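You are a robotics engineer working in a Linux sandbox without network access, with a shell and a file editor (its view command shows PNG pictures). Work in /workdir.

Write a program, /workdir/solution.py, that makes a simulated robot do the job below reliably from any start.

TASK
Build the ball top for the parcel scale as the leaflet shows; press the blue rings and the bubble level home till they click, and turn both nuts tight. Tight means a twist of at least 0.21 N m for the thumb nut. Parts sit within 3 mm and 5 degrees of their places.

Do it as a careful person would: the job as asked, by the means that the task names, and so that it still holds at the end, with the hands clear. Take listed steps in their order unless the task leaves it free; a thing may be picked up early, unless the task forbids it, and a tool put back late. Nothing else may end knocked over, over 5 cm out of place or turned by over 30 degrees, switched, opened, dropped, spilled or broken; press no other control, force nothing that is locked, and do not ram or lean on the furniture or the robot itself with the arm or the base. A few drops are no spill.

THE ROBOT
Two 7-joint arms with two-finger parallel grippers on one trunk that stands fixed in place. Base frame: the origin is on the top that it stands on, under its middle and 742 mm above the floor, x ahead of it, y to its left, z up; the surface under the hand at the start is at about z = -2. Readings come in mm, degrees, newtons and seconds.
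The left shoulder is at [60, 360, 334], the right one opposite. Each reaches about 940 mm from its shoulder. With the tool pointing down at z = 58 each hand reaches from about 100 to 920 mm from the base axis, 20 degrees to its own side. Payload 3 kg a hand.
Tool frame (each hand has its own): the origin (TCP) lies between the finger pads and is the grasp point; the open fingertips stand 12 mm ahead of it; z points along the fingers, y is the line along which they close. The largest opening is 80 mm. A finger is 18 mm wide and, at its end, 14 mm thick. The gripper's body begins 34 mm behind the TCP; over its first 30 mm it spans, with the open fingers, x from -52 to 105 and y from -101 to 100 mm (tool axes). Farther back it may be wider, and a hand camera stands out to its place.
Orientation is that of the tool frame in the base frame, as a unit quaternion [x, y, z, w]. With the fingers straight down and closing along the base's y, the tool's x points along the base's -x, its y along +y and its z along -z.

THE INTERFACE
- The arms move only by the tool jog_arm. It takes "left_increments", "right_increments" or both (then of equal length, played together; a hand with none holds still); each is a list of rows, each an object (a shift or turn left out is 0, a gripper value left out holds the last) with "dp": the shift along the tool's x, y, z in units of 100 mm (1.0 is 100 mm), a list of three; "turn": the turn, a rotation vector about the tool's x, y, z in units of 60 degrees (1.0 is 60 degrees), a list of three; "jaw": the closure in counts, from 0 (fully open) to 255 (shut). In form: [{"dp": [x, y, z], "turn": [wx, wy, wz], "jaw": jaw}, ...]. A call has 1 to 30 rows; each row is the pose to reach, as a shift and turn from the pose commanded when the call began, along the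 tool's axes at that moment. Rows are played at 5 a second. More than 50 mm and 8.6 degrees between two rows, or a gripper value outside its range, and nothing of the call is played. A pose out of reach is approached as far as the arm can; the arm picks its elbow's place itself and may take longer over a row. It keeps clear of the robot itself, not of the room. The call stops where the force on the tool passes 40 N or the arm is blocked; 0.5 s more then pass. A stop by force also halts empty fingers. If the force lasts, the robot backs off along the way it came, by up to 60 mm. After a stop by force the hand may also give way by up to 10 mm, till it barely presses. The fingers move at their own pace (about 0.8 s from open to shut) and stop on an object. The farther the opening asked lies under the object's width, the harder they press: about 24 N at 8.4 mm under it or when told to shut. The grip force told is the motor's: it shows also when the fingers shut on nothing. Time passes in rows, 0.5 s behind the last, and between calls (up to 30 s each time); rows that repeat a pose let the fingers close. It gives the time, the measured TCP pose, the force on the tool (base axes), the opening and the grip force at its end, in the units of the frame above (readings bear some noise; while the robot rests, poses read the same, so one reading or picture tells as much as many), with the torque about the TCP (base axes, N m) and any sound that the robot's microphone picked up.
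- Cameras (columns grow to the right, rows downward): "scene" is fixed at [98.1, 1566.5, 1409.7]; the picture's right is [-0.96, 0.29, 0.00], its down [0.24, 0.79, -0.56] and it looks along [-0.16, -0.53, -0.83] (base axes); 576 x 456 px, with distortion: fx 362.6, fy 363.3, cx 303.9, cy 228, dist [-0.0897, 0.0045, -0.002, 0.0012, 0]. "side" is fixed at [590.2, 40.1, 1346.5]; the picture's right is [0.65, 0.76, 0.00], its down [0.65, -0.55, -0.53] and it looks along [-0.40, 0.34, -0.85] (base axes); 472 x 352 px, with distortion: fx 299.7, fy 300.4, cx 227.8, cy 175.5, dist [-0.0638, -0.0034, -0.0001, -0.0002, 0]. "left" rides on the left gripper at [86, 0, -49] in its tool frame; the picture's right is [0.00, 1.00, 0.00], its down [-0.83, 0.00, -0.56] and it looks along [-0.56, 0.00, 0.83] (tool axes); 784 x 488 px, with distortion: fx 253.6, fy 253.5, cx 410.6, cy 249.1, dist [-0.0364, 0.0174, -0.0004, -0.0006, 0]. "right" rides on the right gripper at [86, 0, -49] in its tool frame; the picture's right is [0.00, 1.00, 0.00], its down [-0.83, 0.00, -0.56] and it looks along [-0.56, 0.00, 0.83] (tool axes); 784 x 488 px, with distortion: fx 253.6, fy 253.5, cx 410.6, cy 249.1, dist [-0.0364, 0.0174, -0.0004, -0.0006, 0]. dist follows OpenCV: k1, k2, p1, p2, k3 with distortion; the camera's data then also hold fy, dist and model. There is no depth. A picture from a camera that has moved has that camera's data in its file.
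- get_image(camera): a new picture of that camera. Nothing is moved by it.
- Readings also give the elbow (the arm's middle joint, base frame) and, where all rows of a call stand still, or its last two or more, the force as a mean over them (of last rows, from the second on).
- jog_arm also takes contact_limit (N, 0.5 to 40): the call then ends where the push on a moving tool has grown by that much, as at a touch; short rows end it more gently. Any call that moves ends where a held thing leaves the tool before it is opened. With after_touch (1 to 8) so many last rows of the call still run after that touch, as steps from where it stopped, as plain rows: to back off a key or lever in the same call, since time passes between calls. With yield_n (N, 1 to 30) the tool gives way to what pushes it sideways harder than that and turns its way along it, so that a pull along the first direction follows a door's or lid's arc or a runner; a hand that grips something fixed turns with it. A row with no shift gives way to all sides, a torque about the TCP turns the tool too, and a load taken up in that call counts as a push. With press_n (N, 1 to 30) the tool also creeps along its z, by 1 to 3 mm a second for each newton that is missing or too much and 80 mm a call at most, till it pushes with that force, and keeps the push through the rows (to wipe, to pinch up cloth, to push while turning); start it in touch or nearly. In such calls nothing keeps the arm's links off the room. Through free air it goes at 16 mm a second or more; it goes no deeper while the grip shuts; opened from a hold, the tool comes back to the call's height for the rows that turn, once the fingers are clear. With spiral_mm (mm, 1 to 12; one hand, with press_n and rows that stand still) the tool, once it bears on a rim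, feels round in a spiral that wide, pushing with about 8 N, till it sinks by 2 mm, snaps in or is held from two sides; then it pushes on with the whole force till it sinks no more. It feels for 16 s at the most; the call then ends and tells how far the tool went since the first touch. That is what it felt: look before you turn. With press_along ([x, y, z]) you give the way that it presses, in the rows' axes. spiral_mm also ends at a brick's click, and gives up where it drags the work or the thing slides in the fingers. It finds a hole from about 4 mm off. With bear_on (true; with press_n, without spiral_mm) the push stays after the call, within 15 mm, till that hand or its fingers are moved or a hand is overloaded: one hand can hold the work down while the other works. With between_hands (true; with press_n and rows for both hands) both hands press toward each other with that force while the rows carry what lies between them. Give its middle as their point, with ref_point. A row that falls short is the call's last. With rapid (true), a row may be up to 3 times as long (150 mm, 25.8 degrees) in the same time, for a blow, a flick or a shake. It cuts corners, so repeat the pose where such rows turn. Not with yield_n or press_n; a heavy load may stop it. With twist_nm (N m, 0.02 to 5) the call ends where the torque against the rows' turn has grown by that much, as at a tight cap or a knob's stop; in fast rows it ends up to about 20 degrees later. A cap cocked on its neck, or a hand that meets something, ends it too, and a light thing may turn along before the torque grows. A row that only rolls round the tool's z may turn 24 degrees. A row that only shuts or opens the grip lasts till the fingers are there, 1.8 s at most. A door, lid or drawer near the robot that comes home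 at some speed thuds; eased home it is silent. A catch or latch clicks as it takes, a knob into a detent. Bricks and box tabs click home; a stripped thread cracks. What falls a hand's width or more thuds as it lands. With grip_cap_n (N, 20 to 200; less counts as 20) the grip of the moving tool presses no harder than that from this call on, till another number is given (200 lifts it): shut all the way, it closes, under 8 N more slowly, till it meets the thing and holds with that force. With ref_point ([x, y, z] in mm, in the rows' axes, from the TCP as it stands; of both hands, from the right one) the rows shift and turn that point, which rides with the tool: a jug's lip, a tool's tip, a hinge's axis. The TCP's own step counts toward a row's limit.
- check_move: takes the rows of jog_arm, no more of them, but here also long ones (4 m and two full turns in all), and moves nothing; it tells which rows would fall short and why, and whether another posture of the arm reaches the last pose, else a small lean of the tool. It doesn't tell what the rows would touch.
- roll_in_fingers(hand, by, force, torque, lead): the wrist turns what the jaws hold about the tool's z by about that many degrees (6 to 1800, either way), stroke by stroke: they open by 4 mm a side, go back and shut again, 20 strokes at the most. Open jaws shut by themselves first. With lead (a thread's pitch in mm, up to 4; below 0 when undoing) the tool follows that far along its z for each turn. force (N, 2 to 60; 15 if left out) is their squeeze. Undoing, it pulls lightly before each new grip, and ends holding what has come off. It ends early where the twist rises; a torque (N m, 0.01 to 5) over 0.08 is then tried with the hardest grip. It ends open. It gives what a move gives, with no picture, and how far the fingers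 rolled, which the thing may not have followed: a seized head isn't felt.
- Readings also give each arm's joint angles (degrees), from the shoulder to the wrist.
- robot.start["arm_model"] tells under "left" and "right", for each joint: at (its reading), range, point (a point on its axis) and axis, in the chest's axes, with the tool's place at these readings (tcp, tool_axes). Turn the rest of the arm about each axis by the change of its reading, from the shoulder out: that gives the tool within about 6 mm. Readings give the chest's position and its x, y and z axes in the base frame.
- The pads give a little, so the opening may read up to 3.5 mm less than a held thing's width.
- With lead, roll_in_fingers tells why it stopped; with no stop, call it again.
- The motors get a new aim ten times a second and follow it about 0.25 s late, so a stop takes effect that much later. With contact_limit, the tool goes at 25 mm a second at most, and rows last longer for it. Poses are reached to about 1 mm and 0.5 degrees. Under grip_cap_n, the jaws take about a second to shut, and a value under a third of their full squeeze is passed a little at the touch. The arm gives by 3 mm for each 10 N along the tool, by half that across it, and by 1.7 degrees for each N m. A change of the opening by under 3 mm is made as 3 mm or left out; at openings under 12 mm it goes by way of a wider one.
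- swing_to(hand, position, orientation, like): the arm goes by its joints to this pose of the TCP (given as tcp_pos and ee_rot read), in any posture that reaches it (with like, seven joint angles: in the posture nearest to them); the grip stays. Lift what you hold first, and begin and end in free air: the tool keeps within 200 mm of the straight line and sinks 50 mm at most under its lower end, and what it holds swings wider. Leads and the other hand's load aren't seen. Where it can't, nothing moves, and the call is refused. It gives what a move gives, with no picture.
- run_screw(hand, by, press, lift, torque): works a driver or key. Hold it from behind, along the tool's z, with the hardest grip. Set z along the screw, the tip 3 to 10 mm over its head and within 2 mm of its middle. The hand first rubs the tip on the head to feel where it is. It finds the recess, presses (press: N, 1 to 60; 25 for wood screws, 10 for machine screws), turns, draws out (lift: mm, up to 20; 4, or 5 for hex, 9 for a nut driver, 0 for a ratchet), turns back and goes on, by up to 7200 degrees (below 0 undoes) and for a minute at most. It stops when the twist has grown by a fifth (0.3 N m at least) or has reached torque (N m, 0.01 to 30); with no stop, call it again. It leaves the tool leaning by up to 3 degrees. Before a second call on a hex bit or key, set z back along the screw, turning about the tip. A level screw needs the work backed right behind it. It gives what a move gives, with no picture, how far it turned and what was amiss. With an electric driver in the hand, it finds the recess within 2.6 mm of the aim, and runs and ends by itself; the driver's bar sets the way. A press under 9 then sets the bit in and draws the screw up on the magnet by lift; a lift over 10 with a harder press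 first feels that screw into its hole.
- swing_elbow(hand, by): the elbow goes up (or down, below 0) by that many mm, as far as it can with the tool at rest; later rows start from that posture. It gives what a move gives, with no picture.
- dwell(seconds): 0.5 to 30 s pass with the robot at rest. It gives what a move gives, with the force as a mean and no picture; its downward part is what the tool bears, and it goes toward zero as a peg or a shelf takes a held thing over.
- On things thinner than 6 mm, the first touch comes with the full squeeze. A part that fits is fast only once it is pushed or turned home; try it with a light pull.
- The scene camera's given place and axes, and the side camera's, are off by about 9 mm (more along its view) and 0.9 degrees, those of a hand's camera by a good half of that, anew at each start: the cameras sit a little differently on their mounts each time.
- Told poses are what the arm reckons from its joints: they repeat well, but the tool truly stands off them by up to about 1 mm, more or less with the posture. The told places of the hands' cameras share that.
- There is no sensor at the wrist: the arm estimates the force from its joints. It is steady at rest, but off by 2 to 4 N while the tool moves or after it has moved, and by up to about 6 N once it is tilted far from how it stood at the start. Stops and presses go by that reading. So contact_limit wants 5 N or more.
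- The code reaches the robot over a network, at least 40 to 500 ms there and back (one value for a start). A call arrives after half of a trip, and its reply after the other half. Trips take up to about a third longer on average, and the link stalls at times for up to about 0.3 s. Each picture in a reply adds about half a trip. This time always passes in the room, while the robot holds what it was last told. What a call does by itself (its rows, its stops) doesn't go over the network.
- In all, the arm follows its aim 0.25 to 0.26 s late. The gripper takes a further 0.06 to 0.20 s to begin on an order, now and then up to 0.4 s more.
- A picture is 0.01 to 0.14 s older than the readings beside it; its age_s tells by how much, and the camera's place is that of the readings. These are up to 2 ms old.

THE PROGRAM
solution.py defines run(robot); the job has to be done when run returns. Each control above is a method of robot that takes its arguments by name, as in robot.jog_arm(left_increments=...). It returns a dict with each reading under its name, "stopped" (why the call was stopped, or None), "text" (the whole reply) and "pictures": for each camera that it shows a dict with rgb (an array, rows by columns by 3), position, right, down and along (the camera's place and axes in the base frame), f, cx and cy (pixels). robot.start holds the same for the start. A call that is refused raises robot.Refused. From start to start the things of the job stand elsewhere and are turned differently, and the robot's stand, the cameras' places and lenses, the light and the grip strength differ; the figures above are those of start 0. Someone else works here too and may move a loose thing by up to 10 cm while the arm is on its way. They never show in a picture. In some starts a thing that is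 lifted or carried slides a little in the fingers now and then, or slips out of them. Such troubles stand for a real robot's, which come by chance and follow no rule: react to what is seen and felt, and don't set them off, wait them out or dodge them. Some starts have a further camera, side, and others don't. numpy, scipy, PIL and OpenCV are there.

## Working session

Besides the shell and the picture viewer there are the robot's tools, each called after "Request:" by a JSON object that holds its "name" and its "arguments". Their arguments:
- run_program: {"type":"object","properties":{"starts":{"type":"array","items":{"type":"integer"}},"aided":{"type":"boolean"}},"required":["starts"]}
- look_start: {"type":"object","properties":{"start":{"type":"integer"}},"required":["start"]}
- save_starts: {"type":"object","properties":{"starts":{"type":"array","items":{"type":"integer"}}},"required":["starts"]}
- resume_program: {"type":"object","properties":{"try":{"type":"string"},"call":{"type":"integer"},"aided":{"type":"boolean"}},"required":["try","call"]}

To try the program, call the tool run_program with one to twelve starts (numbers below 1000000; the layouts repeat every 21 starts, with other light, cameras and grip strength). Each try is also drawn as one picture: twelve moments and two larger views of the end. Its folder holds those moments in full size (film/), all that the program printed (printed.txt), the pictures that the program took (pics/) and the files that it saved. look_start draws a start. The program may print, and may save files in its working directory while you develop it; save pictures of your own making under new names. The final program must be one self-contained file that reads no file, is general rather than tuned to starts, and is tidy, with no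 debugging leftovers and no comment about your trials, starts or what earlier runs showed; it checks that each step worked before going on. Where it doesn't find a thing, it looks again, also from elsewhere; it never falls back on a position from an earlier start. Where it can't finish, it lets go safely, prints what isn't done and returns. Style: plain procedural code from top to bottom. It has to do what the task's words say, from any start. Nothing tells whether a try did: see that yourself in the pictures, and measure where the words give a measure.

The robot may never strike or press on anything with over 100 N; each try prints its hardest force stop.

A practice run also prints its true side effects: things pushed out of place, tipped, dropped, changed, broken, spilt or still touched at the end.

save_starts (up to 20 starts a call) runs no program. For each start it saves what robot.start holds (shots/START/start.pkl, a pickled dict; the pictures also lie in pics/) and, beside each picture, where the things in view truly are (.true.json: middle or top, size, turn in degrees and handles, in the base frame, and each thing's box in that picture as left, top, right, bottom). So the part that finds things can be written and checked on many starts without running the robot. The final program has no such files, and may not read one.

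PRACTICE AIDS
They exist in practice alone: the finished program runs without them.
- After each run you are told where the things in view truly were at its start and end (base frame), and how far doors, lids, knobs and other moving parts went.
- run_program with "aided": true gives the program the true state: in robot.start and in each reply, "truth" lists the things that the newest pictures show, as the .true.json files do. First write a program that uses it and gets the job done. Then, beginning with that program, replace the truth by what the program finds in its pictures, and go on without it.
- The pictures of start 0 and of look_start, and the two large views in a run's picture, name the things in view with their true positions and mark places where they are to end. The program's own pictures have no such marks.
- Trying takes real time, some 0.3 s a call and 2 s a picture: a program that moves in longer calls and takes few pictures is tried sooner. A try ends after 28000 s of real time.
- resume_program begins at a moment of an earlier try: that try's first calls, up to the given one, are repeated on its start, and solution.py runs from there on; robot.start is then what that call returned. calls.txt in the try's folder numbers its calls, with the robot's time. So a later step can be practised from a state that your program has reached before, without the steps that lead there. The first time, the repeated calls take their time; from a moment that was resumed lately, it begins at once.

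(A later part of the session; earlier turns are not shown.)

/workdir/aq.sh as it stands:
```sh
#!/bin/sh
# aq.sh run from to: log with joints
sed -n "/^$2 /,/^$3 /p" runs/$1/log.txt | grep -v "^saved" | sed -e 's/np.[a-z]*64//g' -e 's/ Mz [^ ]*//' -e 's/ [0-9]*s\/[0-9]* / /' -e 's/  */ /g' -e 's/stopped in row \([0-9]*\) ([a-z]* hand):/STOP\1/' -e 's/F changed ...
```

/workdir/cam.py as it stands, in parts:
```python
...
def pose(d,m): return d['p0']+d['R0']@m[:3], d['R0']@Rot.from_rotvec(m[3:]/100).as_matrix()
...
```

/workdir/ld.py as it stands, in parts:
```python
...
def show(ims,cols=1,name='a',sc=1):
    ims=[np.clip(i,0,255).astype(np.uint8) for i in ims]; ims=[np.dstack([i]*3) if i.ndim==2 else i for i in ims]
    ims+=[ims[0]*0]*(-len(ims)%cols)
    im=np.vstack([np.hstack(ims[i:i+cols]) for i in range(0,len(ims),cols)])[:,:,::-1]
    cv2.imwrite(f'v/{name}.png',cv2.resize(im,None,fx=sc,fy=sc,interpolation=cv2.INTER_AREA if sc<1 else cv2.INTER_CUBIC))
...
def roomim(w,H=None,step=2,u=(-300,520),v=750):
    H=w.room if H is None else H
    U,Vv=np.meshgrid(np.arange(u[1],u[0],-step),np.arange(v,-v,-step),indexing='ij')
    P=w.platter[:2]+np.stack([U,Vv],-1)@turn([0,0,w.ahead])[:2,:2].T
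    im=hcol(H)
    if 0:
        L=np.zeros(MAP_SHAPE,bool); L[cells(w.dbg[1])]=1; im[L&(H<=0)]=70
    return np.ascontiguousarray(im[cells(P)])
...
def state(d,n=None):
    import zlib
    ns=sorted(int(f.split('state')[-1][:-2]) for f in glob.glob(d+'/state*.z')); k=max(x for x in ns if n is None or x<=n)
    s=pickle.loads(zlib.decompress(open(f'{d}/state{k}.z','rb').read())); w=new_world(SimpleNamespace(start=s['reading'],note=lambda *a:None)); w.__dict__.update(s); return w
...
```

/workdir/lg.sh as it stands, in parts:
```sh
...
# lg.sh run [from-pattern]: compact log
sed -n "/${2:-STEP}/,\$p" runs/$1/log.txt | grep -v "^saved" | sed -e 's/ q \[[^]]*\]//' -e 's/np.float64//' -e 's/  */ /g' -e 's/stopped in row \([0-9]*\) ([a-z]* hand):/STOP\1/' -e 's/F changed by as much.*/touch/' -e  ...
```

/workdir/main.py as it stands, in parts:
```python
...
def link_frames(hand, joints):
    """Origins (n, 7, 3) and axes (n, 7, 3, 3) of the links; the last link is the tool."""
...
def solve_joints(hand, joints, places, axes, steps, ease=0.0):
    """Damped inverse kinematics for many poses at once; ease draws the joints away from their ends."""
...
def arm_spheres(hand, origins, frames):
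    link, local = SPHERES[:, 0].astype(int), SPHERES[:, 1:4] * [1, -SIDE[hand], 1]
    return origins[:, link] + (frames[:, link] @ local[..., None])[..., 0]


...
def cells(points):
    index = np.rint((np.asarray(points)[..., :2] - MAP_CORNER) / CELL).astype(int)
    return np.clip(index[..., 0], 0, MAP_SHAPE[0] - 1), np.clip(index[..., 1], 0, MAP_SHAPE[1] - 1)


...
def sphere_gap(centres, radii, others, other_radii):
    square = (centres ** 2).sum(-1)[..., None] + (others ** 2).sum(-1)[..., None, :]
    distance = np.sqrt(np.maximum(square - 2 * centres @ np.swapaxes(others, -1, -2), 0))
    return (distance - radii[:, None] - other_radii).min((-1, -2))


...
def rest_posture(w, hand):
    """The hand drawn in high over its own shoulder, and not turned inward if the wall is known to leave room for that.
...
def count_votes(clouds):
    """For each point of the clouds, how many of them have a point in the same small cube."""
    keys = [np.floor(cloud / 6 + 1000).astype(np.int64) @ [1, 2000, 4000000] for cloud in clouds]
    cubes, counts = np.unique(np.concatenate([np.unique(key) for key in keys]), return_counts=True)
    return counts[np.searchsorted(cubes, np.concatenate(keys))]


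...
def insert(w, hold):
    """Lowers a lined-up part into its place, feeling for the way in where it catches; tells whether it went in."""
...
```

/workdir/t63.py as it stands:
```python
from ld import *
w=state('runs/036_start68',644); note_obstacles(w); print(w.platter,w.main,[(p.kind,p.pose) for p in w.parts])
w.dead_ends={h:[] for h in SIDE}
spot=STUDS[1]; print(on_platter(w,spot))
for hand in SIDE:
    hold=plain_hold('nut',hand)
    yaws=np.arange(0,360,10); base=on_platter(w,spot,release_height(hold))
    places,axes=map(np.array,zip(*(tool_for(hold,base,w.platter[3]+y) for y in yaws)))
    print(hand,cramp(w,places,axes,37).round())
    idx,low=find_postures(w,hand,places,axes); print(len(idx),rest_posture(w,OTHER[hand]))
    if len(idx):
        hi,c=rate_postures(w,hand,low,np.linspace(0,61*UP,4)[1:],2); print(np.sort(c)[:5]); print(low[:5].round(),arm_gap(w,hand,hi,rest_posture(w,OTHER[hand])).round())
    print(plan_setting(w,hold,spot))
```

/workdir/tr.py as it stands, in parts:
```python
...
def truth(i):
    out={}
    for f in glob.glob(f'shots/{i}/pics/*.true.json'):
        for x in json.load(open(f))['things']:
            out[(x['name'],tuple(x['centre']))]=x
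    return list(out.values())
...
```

```bash
cd /workdir && cat >> t63.py <<'E'
def parts(hand,joints,other_joints):
    centres, radii = arm_spheres(hand, *link_frames(hand, joints)), SPHERES[:, 4]
    other = arm_spheres(OTHER[hand], *link_frames(OTHER[hand], other_joints))[0]
    wrist, palm = FIRST_WRIST_SPHERE, FIRST_HAND_SPHERE
    links, thick = centres[:, 10:palm + 1], np.int8(radii[10:palm + 1] > 55)
    return np.array([sphere_gap(centres[:, wrist:], radii[wrist:], centres[:, :10], radii[:10]),
                   sphere_gap(centres[:, palm:], radii[palm:], centres[:, 10:19], radii[10:19]),
                   sphere_gap(centres[:, 10:], radii[10:], FIXED_SPHERES[:, :3], FIXED_SPHERES[:, 3]),
                   sphere_gap(centres[:, 10:], radii[10:], other, radii),
                   (links[..., 2] - w.bench - w.arm_map[(thick, *cells(links))]).min(1)]).T
for k in (3,5,7,9,11):
  for q3 in (-40,0,40):
    q,ok=solve_joints('right',np.array([70,50,q3,70,0,60,0.]),places[k],axes[k],60,ease=0.05)
    print(yaws[k],ok,q.round(),parts('right',q,rest_posture(w,'left')).round(),[parts('right',q,np.array([b,-45,0,105,0,120,0]))[0,3].round() for b in (-90,-60,-30,30,60)])
show([roomim(w,w.hand_maps[0]-2.5,step=2,u=(-300,420),v=600)])
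E
python t63.py | tail -15 | sed 's/np.float64//g'
```

```text
30 [ True] [[ 78.  46.  -4.  90.   4.  44. -50.]] [[371. 181.  46. -10.  80.]] [(3.0), (-26.0), (-32.0), (25.0), (21.0)]
30 [ True] [[ 70.  46.   6.  90.  -6.  44. -44.]] [[363. 184.  46.  -1.  80.]] [(5.0), (-17.0), (-23.0), (34.0), (32.0)]
30 [ True] [[ 61.  47.  16.  90. -17.  45. -38.]] [[355. 186.  46.   9.  80.]] [(5.0), (-7.0), (-13.0), (44.0), (32.0)]
50 [ True] [[ 76.  46.  -1.  90.   1.  44. -68.]] [[369. 177.  57.  -7.  80.]] [(4.0), (-23.0), (-29.0), (27.0), (24.0)]
50 [ True] [[ 68.  46.   8.  90.  -9.  44. -63.]] [[361. 178.  57.   1.  80.]] [(5.0), (-14.0), (-20.0), (36.0), (32.0)]
50 [ True] [[ 59.  48.  19.  90. -20.  46. -57.]] [[354. 179.  57.  11.  80.]] [(5.0), (-5.0), (-11.0), (46.0), (33.0)]
70 [ True] [[ 73.  46.   2.  90.  -2.  44. -87.]] [[366. 177.  54.  -5.  80.]] [(4.0), (-21.0), (-27.0), (30.0), (27.0)]
70 [ True] [[ 66.  46.  11.  90. -11.  44. -81.]] [[359. 177.  54.   4.  80.]] [(5.0), (-12.0), (-18.0), (39.0), (32.0)]
70 [ True] [[ 57.  48.  21.  90. -22.  46. -75.]] [[352. 176.  54.  14.  80.]] [(5.0), (-3.0), (-8.0), (49.0), (33.0)]
90 [ True] [[  71.   46.    4.   90.   -5.   44. -105.]] [[364. 182.  56.  -2.  80.]] [(5.0), (-18.0), (-24.0), (32.0), (30.0)]
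90 [ True] [[  64.   47.   13.   90.  -14.   45. -100.]] [[358. 180.  56.   6.  80.]] [(5.0), (-10.0), (-16.0), (41.0), (32.0)]
90 [ True] [[ 55.  49.  24.  90. -25.  47. -94.]] [[350. 178.  56.  16.  80.]] [(5.0), (-1.0), (-6.0), (51.0), (33.0)]
110 [ True] [[  69.   46.    7.   90.   -8.   44. -123.]] [[362. 190.  53.   0.  80.]] [(5.0), (-15.0), (-22.0), (35.0), (32.0)]
110 [ True] [[  62.   47.   16.   90.  -16.   45. -118.]] [[356. 188.  53.   8.  80.]] [(5.0), (-8.0), (-14.0), (43.0), (32.0)]
110 [ True] [[  53.   50.   26.   89.  -27.   47. -112.]] [[349. 184.  53.  19.  80.]] [(5.0), (2.0), (-4.0), (54.0), (33.0)]
```

View /workdir/v/a.png

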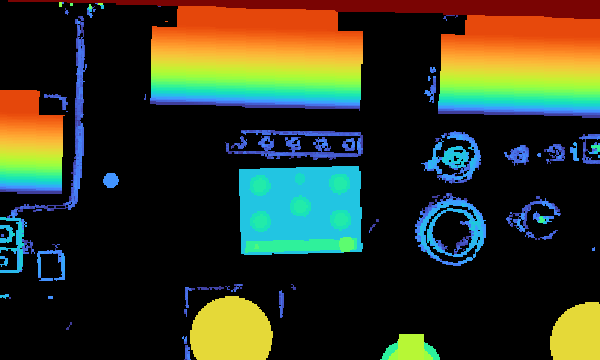

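```bash
cd /workdir && grep -n "STEP ball" runs/036_start30/log.txt | sed 's/np.int64//g' | cut -c1-170; sh aq.sh 036_start30 305 333 200
```

```text
315:STEP ball (-80, 20) [316.6 -19.2  -2.7] right 4.6 True 37.0 pitch 0 [  0   0  18   0 130] 0 [(4), (5)] [ 0.  0. 80.]
347:STEP ball (80, 20) [411.9  61.9   3.8] left 1.3 True 37.0 pitch 0 [ 0  0 18  0 30] 0 [(3), (4)] [ 0.  0. 80.]
382:STEP ball (0, -8) [177.1 -44.2  -2.7] left 4.4 True 37.0 pitch 0 [ 0  0 18  0 20] 0 [(4), (5)] [ 0.  0. 80.]
412:STEP ball (-80, -52) [ 20.4 576.2  -2.8] left 14.3 True 37.0 pitch -12 [  0   0  19   0 220] 0 [(5), (5)] [ 0.  0. 80.]
440:STEP ball (-80, -52) [-184.7  818.7   -1.6] left 10.2 True 37.0 pitch -12 [  0   0  19   0 120] 0 [(5), (5)] [ 0.  0. 80.]
463:STEP ball (-80, -52) [-28.4 862.3  -3. ] left 10.2 False 37.0 pitch 0 [  0   0  18   0 170] 0 [(5), (5)] [ 0.  0. 80.]
486:STEP ball (-80, -52) [-215.   824.3   -3. ] left 10.2 False 37.0 pitch 0 [  0   0  18   0 160] 0 [(5), (5)] [ 0.  0. 80.]
509:STEP ball (-80, -52) [332.5 225.7  -2.7] right 17.1 True 31.0 pitch 12 [ 2  0 19  0  9] 0 [(1), (4)] [ 0.  0. 80.]
550:STEP ball (80, -52) [-30.2 861.1  -3. ] left 10.4 True 37.0 pitch 0 [  0   0  18   0 160] 0 [(5), (5)] [ 0.  0. 80.]
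577:STEP ball (80, -52) [-215.5  824.7   -2.8] left 10.2 True 37.0 pitch 0 [  0   0  18   0 210] 0 [(5), (5)] [ 0.  0. 80.]
600:STEP ball (80, -52) [-44.6 924.   -2.8] left 0.2 True 37.0 pitch 0 [  0   0  18   0 130] 0 [(5), (5)] [ 0.  0. 80.]
623:STEP ball (80, -52) [-132.   845.2   -2.8] left 0.4 True 37.0 pitch 0 [  0   0  18   0 110] 0 [(5), (5)] [ 0.  0. 80.]
646:STEP ball (80, -52) [-232.6  878.9   -2.8] left 0.5 True 37.0 pitch 0 [  0   0  18   0 160] 0 [(4), (5)] [ 0.  0. 80.]
669:STEP ball (80, -52) [-114.   843.9   -2.8] left 0.4 True 37.0 pitch 0 [ 0  0 18  0 80] 0 [(5), (5)] [ 0.  0. 80.]
692:STEP ball (80, -52) [-229.1  881.1   -2.8] left 10.6 True 37.0 pitch 0 [ 0  0 18  0 60] 0 [(4), (5)] [ 0.  0. 80.]
715:STEP ball (80, -52) [-58.6 860.9  -2.8] left 0.8 True 37.0 pitch 0 [  0   0  18   0 200] 0 [(3), (5)] [ 0.  0. 80.]
738:STEP ball (80, -52) [-212.6  889.1   -2.8] left 1.7 True 37.0 pitch 0 [ 0  0 18  0 30] 0 [(2), (5)] [ 0.  0. 80.]
761:STEP ball (80, -52) [-44.6 924.3  -2.8] left 10.6 True 37.0 pitch 0 [  0   0  18   0 110] 0 [(5), (5)] [ 0.  0. 80.]
305 swing l [437.3 388.4 245.6] F [1 1 2] op 36.5 q [-38 -35 39 165 49 34 90] dq 1
306 swing l [391. 593.8 307.4] F [0 0 0] op 36.5 q [-53 -35 18 162 40 32 92] dq 1
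307 swing l [347.5 697.9 338.4] F [1 1 2] op 36.5 q [-64 -31 18 159 66 20 63] dq 1
308 swing l [243.2 775.4 344.6] F [1 2 0] op 36.5 q [-69 -27 13 156 90 5 35] dq 3
309 swing l [118.6 790.5 322.4] F [2 0 0] op 36.5 q [-84 -24 16 154 112 -5 10] dq 3
310 swing l [27.5 746.5 285.4] F [2 -2 0] op 36.5 q [-87 -20 10 150 134 -20 -16] dq 4
311 swing l [1.1 680.3 254.2] F [2 0 -1] op 36.5 q [-95 -16 7 147 160 -32 -45] dq 5
312 swing l [20.6 575.8 96.4] F [0 -1 0] op 36.5 q [-128 14 48 156 140 -30 -3] dq 1
313 pic 70 left
 seen again ball 0.29 -0.03 [0. 0. 0.]
314 l [20.8 576.5 96.5] F [0 -1 0] op 36.5 q [-128 14 48 156 140 -30 -3] 
FAILED
315 l [20.8 576.6 96.5] F [0 -1 0] op 79.8 q [-129 14 48 156 141 -30 -4] 
316 swing l [13.3 616.7 209.7] F [0 1 1] op 79.8 q [-98 -27 -2 163 -1 66 1] dq 2
317 pic 71 left
318 swing l [69.3 604.5 205.7] F [1 0 -1] op 79.8 q [-79 -33 4 169 -18 64 -35] dq 2
319 pic 72 left
320 swing l [34.4 630.6 205.7] F [0 -2 1] op 79.8 q [-89 -22 -2 160 -8 68 -11] dq 3
321 pic 73 left
322 swing l [-12.4 622. 205.6] F [0 -1 2] op 79.8 q [-108 -22 -2 159 7 68 12] dq 2
323 pic 74 left
324 swing l [-34.2 585.9 205.4] F [-1 2 2] op 79.8 q [-123 -33 -2 169 20 64 34] dq 1
325 pic 75 left
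 platter 0.46 [0. -0.3 0.1 0.]
 looked about 5 [] []
STEP ball (-80, -52) [-184.7 818.7 -1.6] left 10.2 True 37.0 pitch -12 [0 0 19 0 120] 0 [(5), (5)] [0. 0. 80.]
326 l [-34.3 585.5 205.3] F [-2 1 2] op 37.2 q [-123 -33 -2 169 20 64 34] 
327 swing l [-184. 819.3 97.4] F [2 -1 0] op 37.2 q [-117 18 -1 141 -1 9 3] dq 0
328 pic 76 left
 seen again ball 0.95 0.23 [0. 0. 0.]
329 l [-183.9 818.7 50.7] F [2 0 0] op 37.2 q [-117 25 -1 139 0 3 3] 
330 l [-185.3 818.3 42.4] F [1 -1 1] op 37.2 q [-117 27 -1 139 0 2 2] 
331 l conta=6 [-185.4 818.7 22.1] F [0 -1 1] op 37.2 q [-117 30 -1 138 0 0 2] STOP8 touch
332 l [-185. 818.8 98.4] F [0 -1 -1] op 37.2 q [-116 18 -2 141 0 9 2] 
FAILED
333 l [-185. 818.8 98.] F [1 -1 -1] op 80.0 q [-116 18 -2 141 0 9 2] 
```

```bash
cd /workdir && cat tr.py; cat > t64.py <<'E'
from ld import *
d='runs/'+sys.argv[1]
ns=sorted(int(f.split('state')[-1][:-2]) for f in glob.glob(d+'/state*.z'))
w=state(d,ns[0]); print(w.platter); print([(p.kind,p.pose[:3].round().tolist(),round(float(p.score),2)) for p in w.parts])
E
python t64.py 036_start30; python - <<'E'
import sys; sys.path.insert(0,'/workdir')
from tr import truth
import os; os.chdir('/workdir')
T=truth(30); print(str(T)[:1500])
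E
```

```text
import json, glob
def truth(i):
    out={}
    for f in glob.glob(f'shots/{i}/pics/*.true.json'):
        for x in json.load(open(f))['things']:
            out[(x['name'],tuple(x['centre']))]=x
    return list(out.values())
if __name__=='__main__':
    from collections import Counter
    for i in range(23):
        t=truth(i)
        print(i, dict(Counter(x['name'] for x in t)), [(x['name'],x['tilt'],x['size']) for x in t if x['tilt'] and x['name']!='steel ball'])
    print(set((x['name'],tuple(x['size'])) for i in range(23) for x in truth(i)))
    print(set(k for i in range(23) for x in truth(i) for k in x))
[243.6  140.32  26.86 276.2    0.  ]
[('bar', [343.0, 375.0, -3.0], 0.86), ('ring', [449.0, -117.0, -3.0], 0.87), ('ring', [234.0, -52.0, -3.0], 0.85), ('ring', [98.0, 111.0, -3.0], 0.85), ('ring', [29.0, -82.0, -3.0], 0.77), ('ring', [91.0, -29.0, -3.0], 0.77), ('level', [142.0, 463.0, -3.0], 1.0), ('nut', [211.0, -166.0, -3.0], 0.82), ('nut', [598.0, -50.0, -3.0], 0.79), ('cup', [168.0, 378.0, -3.0], 0.94), ('cup', [434.0, 464.0, -3.0], 0.83), ('cup', [243.0, 397.0, -3.0], 0.82), ('cup', [226.0, 310.0, -3.0], 0.8), ('cup', [31.0, 183.0, -3.0], 0.79), ('ball', [177.0, -44.0, -3.0], 0.98), ('ball', [317.0, -19.0, -3.0], 0.98), ('ball', [333.0, 226.0, -3.0], 0.97), ('ball', [20.0, 576.0, -3.0], 0.83), ('ball', [412.0, 62.0, 4.0], 0.83)]
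[{'name': 'ball top platter', 'centre': [244.0, 140.0, 31.0], 'size': [240.0, 170.0, 67.0], 'yaw': -84.0, 'tilt': 0, 'foot_top_z': [-3.0, 64.0], 'box': [-38, -30, 148, 21]}, {'name': 'ball cup', 'centre': [243.0, 398.0, 13.0], 'size': [38.0, 38.0, 32.0], 'yaw': -151.0, 'tilt': 0, 'foot_top_z': [-3.0, 29.0]}, {'name': 'steel ball', 'centre': [332.0, 225.0, 10.0], 'size': [25.0, 25.0, 25.0], 'yaw': -154.0, 'tilt': 121, 'foot_top_z': [-10.0, 30.0], 'box': [143, -6, 181, 28]}, {'name': 'ball cup', 'centre': [169.0, 378.0, 13.0], 'size': [38.0, 38.0, 32.0], 'yaw': 8.0, 'tilt': 0, 'foot_top_z': [-3.0, 29.0]}, {'name': 'steel ball', 'centre': [112.0, 44.0, 10.0], 'size': [25.0, 25.0, 25.0], 'yaw': 67.0, 'tilt': 0, 'foot_top_z': [-3.0, 22.0]}, {'name': 'ball cup', 'centre': [435.0, 464.0, 13.0], 'size': [38.0, 38.0, 32.0], 'yaw': -54.0, 'tilt': 0, 'foot_top_z': [-3.0, 29.0], 'box': [379, 104, 409, 138]}, {'name': 'steel ball', 'centre': [177.0, -45.0, 10.0], 'size': [25.0, 25.0, 25.0], 'yaw': 129.0, 'tilt': 0, 'foot_top_z': [-3.0, 22.0]}, {'name': 'ball cup', 'centre': [227.0, 310.0, 13.0], 'size': [38.0, 38.0, 32.0], 'yaw': 171.0, 'tilt': 0, 'foot_top_z': [-3.0, 29.0]}, {'name': 'steel ball', 'centre': [412.0, 61.0, 16.0], 'size': [25.0, 25.0, 25.0], 'yaw': 103.0, 'tilt': 0, 'foot_top_z': [4.0, 29.0], 'box': [30, 83, 74, 111]}, {'name': 'ball cup', 'centre': [32.0, 183.0, 13.0], 'size': [38.0, 38.0, 32.0], 'yaw': -85.0, 'tilt': 0, 'foot_top_z': [-3.0, 29.0]}, {'name': 'steel ball', 
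```

View /workdir/runs/036_start30/film.png

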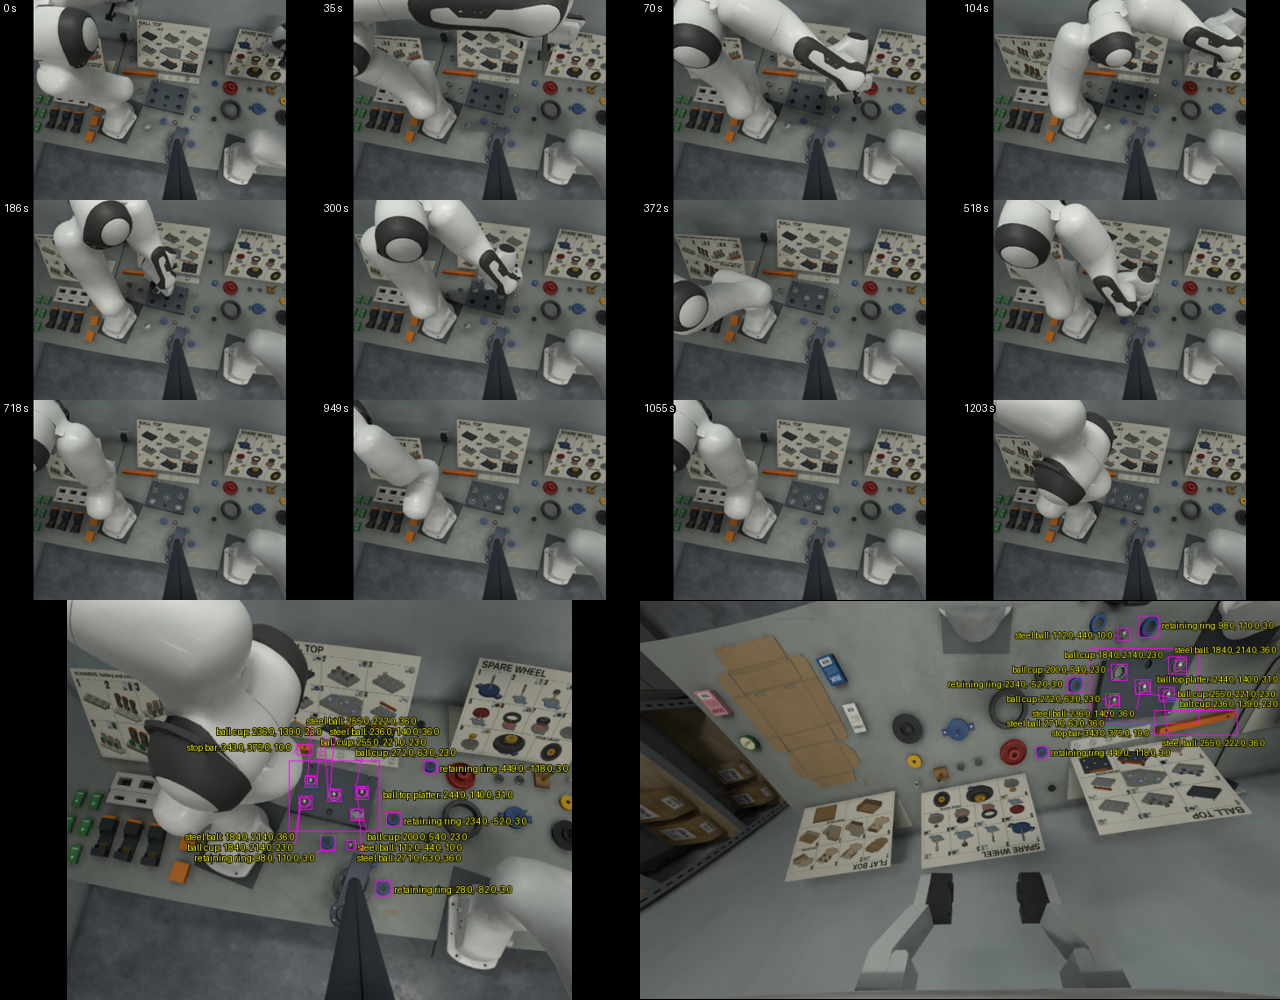

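```bash
cd /workdir && sed -n 60,100p ld.py; cat src/40_camera.py
```

```text
_meta={}
def metas(d):
    if d not in _meta:
        f=sorted(glob.glob(d+'/pics/*left.png')+glob.glob(d+'/pics/*right.png'),key=lambda s:int(s.split('/')[-1].split('_')[0])); f=[x for x in f if '/000_' not in x]
        _meta[d]=list(zip(pickle.load(open(d+'/meta.pkl','rb')),f))
    return _meta[d]
def pic(d,i,w=None):
    m,x=metas(d)[i]; w=w or state(d,m['n']-1); w.reading=m['reading']
    v=make_view(w,m['hand'],dict(m['pic'],rgb=cv2.imread(x)[:,:,::-1])); v.meta=m; return w,v
def overlay(v,pts,sc=1,col=(255,0,0),im=None):
    if im is None: im=cv2.resize(np.clip(np.float32(v.rgb)*(.6+.4*v.clear[...,None]),0,255).astype(np.uint8),None,fx=sc,fy=sc,interpolation=cv2.INTER_CUBIC)
    for p in (project(v,pts)+.5)*sc-.5:
        if abs(p).max()<1e4: cv2.circle(im,tuple(np.rint(p*16).astype(int)),16,col,-1,cv2.LINE_AA,4)
    return im
def events(d):
    "(picture index, kind, spot, following note) for the pictures of the steps"
    L=open(d+'/log.txt').read().split('\n'); kind=None
    for i,l in enumerate(L):
        if l.startswith('STEP'): kind=l.split()[1]; spot=eval(l[l.index('('):l.index(')')+1])
        if ' pic ' in l and kind: yield int(l.split()[2]),kind,spot,(L[i+1].split()+[''])[0]


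# ---------------------------------------------------------------- cameras

def take_picture(w, hand):
    return make_view(w, hand, w.robot.get_image(camera=hand)["pictures"][hand])


def told_camera(picture):
    axes = np.array([picture["right"], picture["down"], picture["along"]]).T
    return np.array(picture["position"], float), Rotation.from_matrix(axes).as_matrix()


def told_bracket(w, hand):
    """The camera's place and axes in the tool frame, as the robot tells them."""
    (place, axes), (tcp, tool) = told_camera(w.reading["pictures"][hand]), pose_of(w, hand)
    return (place - tcp) @ tool, tool.T @ axes


def make_view(w, hand, picture):
    """An undistorted, colour-balanced picture with its camera's data."""
    (place, axes), (offset, slant) = told_camera(picture), w.bracket[hand]
    lens = np.array([[picture["f"], 0, picture["cx"]], [0, picture.get("fy", picture["f"]), picture["cy"]], [0, 0, 1]])
    view = SimpleNamespace(hand=hand, tool=(place - axes @ slant.T @ offset, axes @ slant.T), bracket=(offset, slant),
                           mount=w.mount[hand], lens=lens, joints=joints_of(w, hand),
                           opening=w.reading[hand + "_opening"])
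    rgb = np.asarray(picture["rgb"])[..., :3].astype(np.float32)
    source = cv2.initUndistortRectifyMap(lens, np.array(picture.get("dist", np.zeros(5)), float), None, lens,
                                         rgb.shape[1::-1], cv2.CV_32FC2)[0]
    rgb = sample(cv2.GaussianBlur(rgb, (0, 0), 0.7), source, cv2.INTER_CUBIC)
    inside = sample(np.ones(rgb.shape[:2]), source, cv2.INTER_NEAREST)
    view.inside = cv2.erode(np.uint8(inside), np.ones((7, 7)), borderValue=0)
    mask_robot(view)
    mask_tall_things(w, view)
    seen = rgb[::4, ::4][view.clear[::4, ::4] >= min(view.clear.mean() > 0.05, 1)] + 1
    bright = seen[seen.sum(1) >= np.median(seen.sum(1))]
    cast = np.median(bright / bright.mean(1, keepdims=True), 0)
    view.rgb = np.float16(np.maximum(rgb, 0) * np.float32(135 / np.median(bright) / cast))
    return view


def coarse_rays(view):
    """The directions in which every fourth pixel looks."""
    rows, columns = np.indices(view.inside.shape)[:, 2::4, 2::4]
    return unit(np.stack([columns, rows, 0 * rows + 1], -1) @ (camera_pose(view)[1] @ np.linalg.inv(view.lens)).T)


def without(mask, hidden):
    return mask * (cv2.resize(hidden.astype(np.float32), mask.shape[::-1]) == 0)


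def mask_robot(view):
    """Marks the pixels that the fingers, the palm and the arm cover."""
    slack, view.uncovered = 1.5 if view.mount.any() else 7.0, view.inside.copy()
    blocks = [[(17 + slack, y, z) for y in (-110, 110) for z in (-33 + slack, -50)]]
    for side in (1, -1):
        for section in ([(1, 14, 12), (1, 15, -11)], [(6, 15, -9), (10, 29, -34)]):
            blocks.append([(x, side * (view.opening / 2 + y), z + slack) for x in (-10, 10)
                           for inner, outer, z in section for y in (inner - slack, outer + slack)])
    for block in blocks:
        corners = project(view, view.tool[0] + np.array(block) @ view.tool[1].T)
        cv2.fillConvexPoly(view.uncovered, cv2.convexHull(np.rint(corners).astype(np.int32)), 0)
    spheres = arm_spheres(view.hand, *link_frames(view.hand, view.joints))[0] - camera_pose(view)[0]
    grazing = np.sqrt(np.maximum((spheres ** 2).sum(1) - (SPHERES[:, 4] + 8) ** 2, 0))
    view.uncovered = without(view.uncovered, (coarse_rays(view) @ spheres.T > grazing)[..., :FIRST_WRIST_SPHERE].any(2))


def mask_tall_things(w, view):
    """Marks the pixels that have a clear sight of the bench."""
    eye, rays = camera_pose(view)[0], coarse_rays(view)
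    run, hidden = rays[..., :2] / np.maximum(-rays[..., 2:], 0.05), rays[..., 2] > -0.1
    for height in np.arange(50, min(eye[2] - w.bench, w.tall.max()), 10):
        hidden |= w.tall[cells(eye[:2] + run * (eye[2] - w.bench - height))] > height
    view.clear = without(view.uncovered, hidden)


def camera_pose(view, mount=None):
    """The camera's true place and axes: the told ones, corrected by the mount's shift and its turn about the TCP."""
    mount = view.mount if mount is None else mount
    axes = view.tool[1] @ turn(mount[3:])
    return view.tool[0] + view.tool[1] @ mount[:3] + axes @ view.bracket[0], axes @ view.bracket[1]


def project(view, points, mount=None):
    place, axes = camera_pose(view, mount)
    rays = (points - place) @ axes @ view.lens.T
    return rays[..., :2] / np.maximum(rays[..., 2:], 1e-3)


def sample(image, pixels, interpolation=cv2.INTER_LINEAR):
    """The image's values at a two-dimensional array of pixels; 0 outside."""
    return cv2.remap(np.float32(image), np.float32(pixels), None, interpolation)


def warp(image, matrix, size):
    return cv2.warpPerspective(np.float32(image), matrix, size, flags=cv2.WARP_INVERSE_MAP | cv2.INTER_LINEAR)


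def make_chart(middle, reach, step):
    """A square grid over the bench; rows run along x and columns along y."""
    ticks = np.arange(-round(reach / step), round(reach / step) + 1) * step
    return SimpleNamespace(points=middle[:2] + np.stack(np.meshgrid(ticks, ticks, indexing="ij"), -1), step=step)


def flatten(view, chart, z, image=None):
    """The picture, or an image made from it, laid flat on a chart at height z, and how well it shows each cell."""
    place, axes = camera_pose(view)
    corner = np.append(chart.points[0, 0], z) - place
    matrix = view.lens @ axes.T @ np.array([[0, chart.step, 0], [chart.step, 0, 0], corner]).T
    layers = view.rgb if image is None else image, view.clear
    rgb, clear = (warp(layer, matrix, chart.points.shape[:2]) for layer in layers)
    ticks = np.arange(len(rgb)) * chart.step
    square = (corner[0] + ticks)[:, None] ** 2 + (corner[1] + ticks) ** 2 + corner[2] ** 2
    return rgb, (cv2.erode(clear, np.ones((3, 3))) > 0.99) * ((300 * corner[2] / square) ** 2).astype(np.float32)


def edge_field(rgb, faintest):
    """Edges as complex numbers: the size is up to 1, the angle is twice that of the edge's normal."""
    slope = cv2.Sobel(rgb, -1, 0, 1, scale=1 / 8) + 1j * cv2.Sobel(rgb, -1, 1, 0, scale=1 / 8)
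    field = (slope * slope).sum(-1) / 3
    return field / (np.abs(field) + faintest ** 2)


def as_planes(numbers):
    return np.stack([numbers.real, numbers.imag], -1).astype(np.float32)


def blend(views, chart, z, faintest=2.5):
    """The mean colour and mean edges of several pictures; only what lies at height z comes out sharp."""
    colour = edges = 0
    total = 1e-6
    for view in views:
        rgb, weight = flatten(view, chart, z)
        colour, total = colour + rgb * weight[..., None], total + weight
        edges = edges + edge_field(rgb, faintest) * weight
    return colour / total[..., None], edges / total, total


def circle_score(edges, chart, radius):
    """For each cell, how much of a circle round it runs along edges, up to 1."""
    offsets = make_chart(np.zeros(2), radius + 2 * chart.step, chart.step).points @ [1, 1j]
    band = np.exp(-((np.abs(offsets) - radius) / (0.8 * chart.step)) ** 2)
    kernel = band / band.sum() * np.exp(2j * np.angle(offsets))
    return cv2.filter2D(edges.real.copy(), -1, kernel.real) + cv2.filter2D(edges.imag.copy(), -1, kernel.imag)


def band_mean(values, chart, inner, outer):
    """For each cell, the mean of the values between two radii round it."""
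    distance = np.linalg.norm(make_chart(np.zeros(2), outer + chart.step, chart.step).points, axis=2)
    band = ((distance >= inner) & (distance <= outer)).astype(np.float32)
    return cv2.filter2D(values.astype(np.float32), -1, band / band.sum())


def peaks(score, chart, apart, count):
    """The best maxima of a score that lie well apart, as places and values."""
    score, points, places, values = score.copy(), chart.points[:len(score), :len(score)], [], []
    for _ in range(count):
        best = np.unravel_index(score.argmax(), score.shape)
        window = tuple(slice(max(k - int(apart / chart.step), 0), k + int(apart / chart.step) + 1) for k in best)
        places.append(points[window][score[window] >= score[best] - 0.03].mean(0))
        values.append(score[best])
        score[window] = -1
    return np.array(places), np.array(values)


def circle(middle, radius, count=40):
    """Points on a level circle, each with its tangent."""
    angle = np.arange(count) * 2 * np.pi / count
    cos, sin = np.cos(angle), np.sin(angle)
    return np.stack([middle + radius * np.c_[cos, sin, 0 * cos], np.c_[-sin, cos, 0 * cos]], 1)


def line(start, end, count):
    """Points on a straight edge, each with its tangent."""
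    points = np.linspace(start, end, 2 * count + 1)[1::2]
    return np.stack([points, np.broadcast_to(unit(np.subtract(end, start)), points.shape)], 1)


def rectangle(half, z, counts):
    corners = np.c_[np.multiply(half, [(1, 1), (-1, 1), (-1, -1), (1, -1)]), np.full(4, z)]
    return np.vstack([line(corners[i - 1], corners[i], counts[1 - i % 2]) for i in range(4)])


def facing(contour, eye):
    """How squarely the upright wall at each point of a level contour faces the eye; below 0 it faces away."""
    return (unit(eye - contour[:, 0]) * np.cross(contour[:, 1], UP)).sum(1)


def pose_axes(pose):
    """The axes of a thing's pose (x, y, z, yaw, tilt)."""
    return turn([0, 0, pose[3]]) @ turn([0, pose[4], 0])


def placed(contour, pose):
    return contour @ pose_axes(pose).T + [pose[:3], np.zeros(3)]


def eye_of(view, pose):
    """Where the camera is in a thing's own frame."""
    return (camera_pose(view)[0] - pose[:3]) @ pose_axes(pose)


def find_edges(view, contour, reach):
    """For each point of a contour, the nearest clear edge across it: its pixel, its normal and a weight."""
    pixels = project(view, contour[:, 0])
    along = unit(project(view, contour[:, 0] + 0.1 * contour[:, 1]) - pixels)
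    across, steps = along[:, ::-1] * [-1, 1], np.arange(-reach - 1, reach + 1.1, 0.5)
    probes = pixels[:, None] + steps[:, None] * across[:, None]
    rgb = np.float32(view.rgb)
    profile = sum(sample(rgb, probes + k * along[:, None], cv2.INTER_CUBIC) for k in (-1, 0, 1)) / 3
    slope = np.sqrt(((profile[:, 2:] - profile[:, :-2]) ** 2).mean(2))
    before, here, after, steps = slope[:, :-2], slope[:, 1:-1], slope[:, 2:], steps[2:-2]
    best = np.argmax(here * np.exp(-0.5 * (steps / reach) ** 2) * (here >= before) * (here >= after), 1)
    before, here, after = (a[np.arange(len(best)), best] for a in (before, here, after))
    offset = steps[best] + 0.25 * np.clip((before - after) / (before - 2 * here + after - 1e-6), -1, 1)
    seen = sample(view.clear, probes).min(1) > 0.99
    weight = seen * (here >= np.maximum(before, after)) * np.clip((here - 1.2) / 4, 0, 1)
    return SimpleNamespace(pixels=pixels + offset[:, None] * across, across=across, weight=weight, seen=seen,
                           offset=offset, reach=reach)


def misfit(view, points, edges, mount=None):
    """How far the points lie off their edges, in pixels, with the far ones played down."""
    off, scale = ((project(view, points, mount) - edges.pixels) * edges.across).sum(1), max(edges.reach / 6, 0.4)
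    return edges.weight * scale * np.sign(off) * np.sqrt(np.log1p((off / scale) ** 2))


def fit_pose(views, contour_of, pose, spread, reaches, calibrate=False):
    """Fits a thing's pose, known to about spread, to the edges in pictures; with calibrate, their mount's turn too.

    Gives the pose and the share of the thing's contour that then lies on edges.
    """
    mount, start = views[0].mount, np.concatenate([pose, np.zeros(3 * calibrate)])
    guess = np.concatenate([pose, mount[3:]])[:len(start)]
    spread = np.concatenate([spread, [MOUNT_TURN] * 3])[:len(start)]

    def errors(x):
        tried = np.concatenate([mount[:3], x[5:]]) if calibrate else None
        return np.concatenate([misfit(view, placed(contour, x)[:, 0], found, tried)
                               for view, contour, found in zip(views, contours, edges)] + [2 * (x - start) / spread])

    for reach in reaches:
        contours = [contour_of(eye_of(view, guess)) for view in views]
        edges = [find_edges(view, placed(contour, guess), reach) for view, contour in zip(views, contours)]
        guess = least_squares(errors, guess, max_nfev=20).x
        if calibrate:
            mount[3:] = guess[5:]
    edges = [find_edges(view, placed(contour, guess), 2) for view, contour in zip(views, contours)]
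    met = sum(((found.weight > 0.1) & (np.abs(found.offset) < 1)).sum() for found in edges)
    return guess[:5], met / max(sum(found.seen.sum() for found in edges), 0.2 * len(contours[0]))


def best_shift(views, contour_of, pose, shifts, spread):
    """The pose, of those shifted so, whose contour runs best along the pictures' edges, and how well it does."""
    score = -0.05 * np.log1p(((shifts / spread) ** 2).sum(1))
    for view in views:
        points, tangents = placed(contour_of(eye_of(view, pose)), pose).transpose(1, 0, 2)
        along = unit(project(view, points + 0.1 * tangents) - project(view, points)) @ [1j, 1]
        edges = as_planes(edge_field(np.float32(view.rgb), 3.0) * view.clear)
        met = [(sample(edges, project(view, points + batch[:, None])) * as_planes(-along ** 2)).sum(2).mean(1)
               for batch in np.array_split(shifts, len(shifts) // 3000 + 1)]
        score += np.concatenate(met) / len(views)
    return np.concatenate([pose[:3] + shifts[score.argmax()], pose[3:]]), score.max()


def shift_grid(*reaches, step=0.5):
    return np.stack(np.meshgrid(*(np.arange(-r, r + step / 2, step) for r in reaches)), -1).reshape(-1, 3)


def measure_mount(views):
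    """Finds the camera's shift on its mount from the dark blocks of the wide open fingers."""
    blocks = np.vstack([line(*np.multiply(edge, (1, side, 1)), 7) for edge in BLOCK_EDGES for side in (1, -1)])
    rgb = np.median([view.rgb for view in views[::len(views) // 12 + 1]], 0)
    steady = SimpleNamespace(**{**vars(views[0]), "tool": (np.zeros(3), np.eye(3)), "clear": views[0].inside})
    steady.rgb, shifts = np.clip(rgb, 45, 80), shift_grid(12, 12, 22, step=1) @ steady.bracket[1].T
    pose = best_shift([steady], lambda eye: blocks, np.zeros(5), shifts, 20)[0]
    steady.rgb = rgb
    steady.mount[:3] -= fit_pose([steady], lambda eye: blocks, pose, (9, 9, 9, 0.01, 0.01), (4, 2, 2))[0][:3]
    for view in views:
        mask_robot(view)
```

```bash
cd /workdir && sed -n 105,170p src/55_room.py; ls runs | tr '\n' ' '
```

```text
        mask_tall_things(w, view)
    w.wall = find_wall(w, views, points)
    w.room[map_points() @ w.wall[0] > w.wall[1]] = WALL_HEIGHT


def find_platter(w):
    """Looks over the bench from close to each shoulder till the platter shows; gives that picture."""
    for hand in SIDE:
        park(w, OTHER[hand])
        for height, distance, slant in ((HIGH_SURVEY, 400, 12), (470, 520, 22), (470, 300, 0)):
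            for bearing in np.array([0, -40, 40]) * SIDE[hand]:
                spot = shoulder(hand) + turn([0, 0, bearing]) @ [distance, 0, 0]
                view = look_at(w, hand, spot, height, bearing, slant)
                w.platter = view and spot_platter(w, view)
                if w.platter is not None:
                    return view
    return None


def look_round(w, hand, spots, height):
    views = []
    for x, y, yaw, slant in spots:
        spot = w.platter[:3] + turn([0, 0, w.ahead]) @ [x, y, 0]
        if np.linalg.norm(spot - shoulder(hand)) > 130:
            views.append(look_at(w, hand, spot, height, w.ahead + yaw, slant))
    return [view for view in views if view]


def look_closely(w):
    """Pictures of all the bench round the platter, and into the gaps beside the leaflet."""
    views = look_round(w, w.main, LOW_SPOTS, LOW_SURVEY)
    for side in (-1, 1):
        views += look_round(w, w.main, np.array(GAP_SPOTS) * [1, side, side, 1], LOW_SURVEY + 70)
    return views


def measure_room(w, views):
    measure_mount(views)
    w.platter = fit_platter(w, views, w.platter, (20, 20, 20, 20, 0.001), calibrate=True)[0]
    w.bench = w.platter[2] - PLATTER_TOP
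    map_room(w, views)


def survey(w):
    """Finds the platter, the bench's height, the camera's mount and what is in the way; gives the closer pictures."""
    set_obstacles(w, np.full(MAP_SHAPE, TALLEST_THING))
    for hand in SIDE:
        measure_mount([make_view(w, hand, w.reading["pictures"][hand])])
    for hand in SIDE:
        shift_by(w, hand, max(TALLEST_THING + 50 - w.aim[hand][0][2], 0) * UP)
        park(w, hand)
    first = find_platter(w)
    if not first:
        raise Unfinished("the platter wasn't found")
    w.main, askew = first.hand, 45 + 15 * SIDE[first.hand]
    w.ahead = (w.platter[3] + askew) % 90 - askew
    behind = (map_points() - w.platter[:2]) @ turn([0, 0, w.ahead])[:2, 0] > 270
    set_obstacles(w, np.where(behind, WALL_HEIGHT, TALLEST_THING))
    high = [first] + look_round(w, w.main, HIGH_SPOTS, HIGH_SURVEY)
    measure_room(w, high)
    set_obstacles(w, np.maximum(grow(w.room, 15) + 15, 120))
    low = look_closely(w)
    measure_room(w, high + low)
    return low
003_start7 005_start1 006_start1 007_start1 008_start1 009_start1 010_start1 011_start1 012_start5 012_start8 013_start0 013_start1 013_start10 013_start11 013_start2 013_start26 013_start29 013_start3 013_start4 013_start48 013_start7 013_start9 014_start48 014_start5 014_start8 014_start9 015_start1 015_start2 016_start1 017_start1 018_start1 019_start1 020_start1 021_start1 021_start2 022_start2 022_start3 023_start3 024_start3 025_start12 025_start13 025_start3 025_start8 026_start13 027_start12 028_start0 028_start1 028_start10 028_start11 028_start14 028_start15 028_start16 028_start17 028_start18 028_start2 028_start4 028_start7 029_start0 029_start10 029_start15 029_start16 029_start4 029_start7 030_start19 030_start20 030_start32 030_start37 030_start51 030_start63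 031_start37 032_start24 032_start27 032_start30 032_start47 032_start50 032_start58 033_start47 034_start47 035_start47 036_start30 036_start34 036_start36 036_start68 036_start79 036_start9 
```

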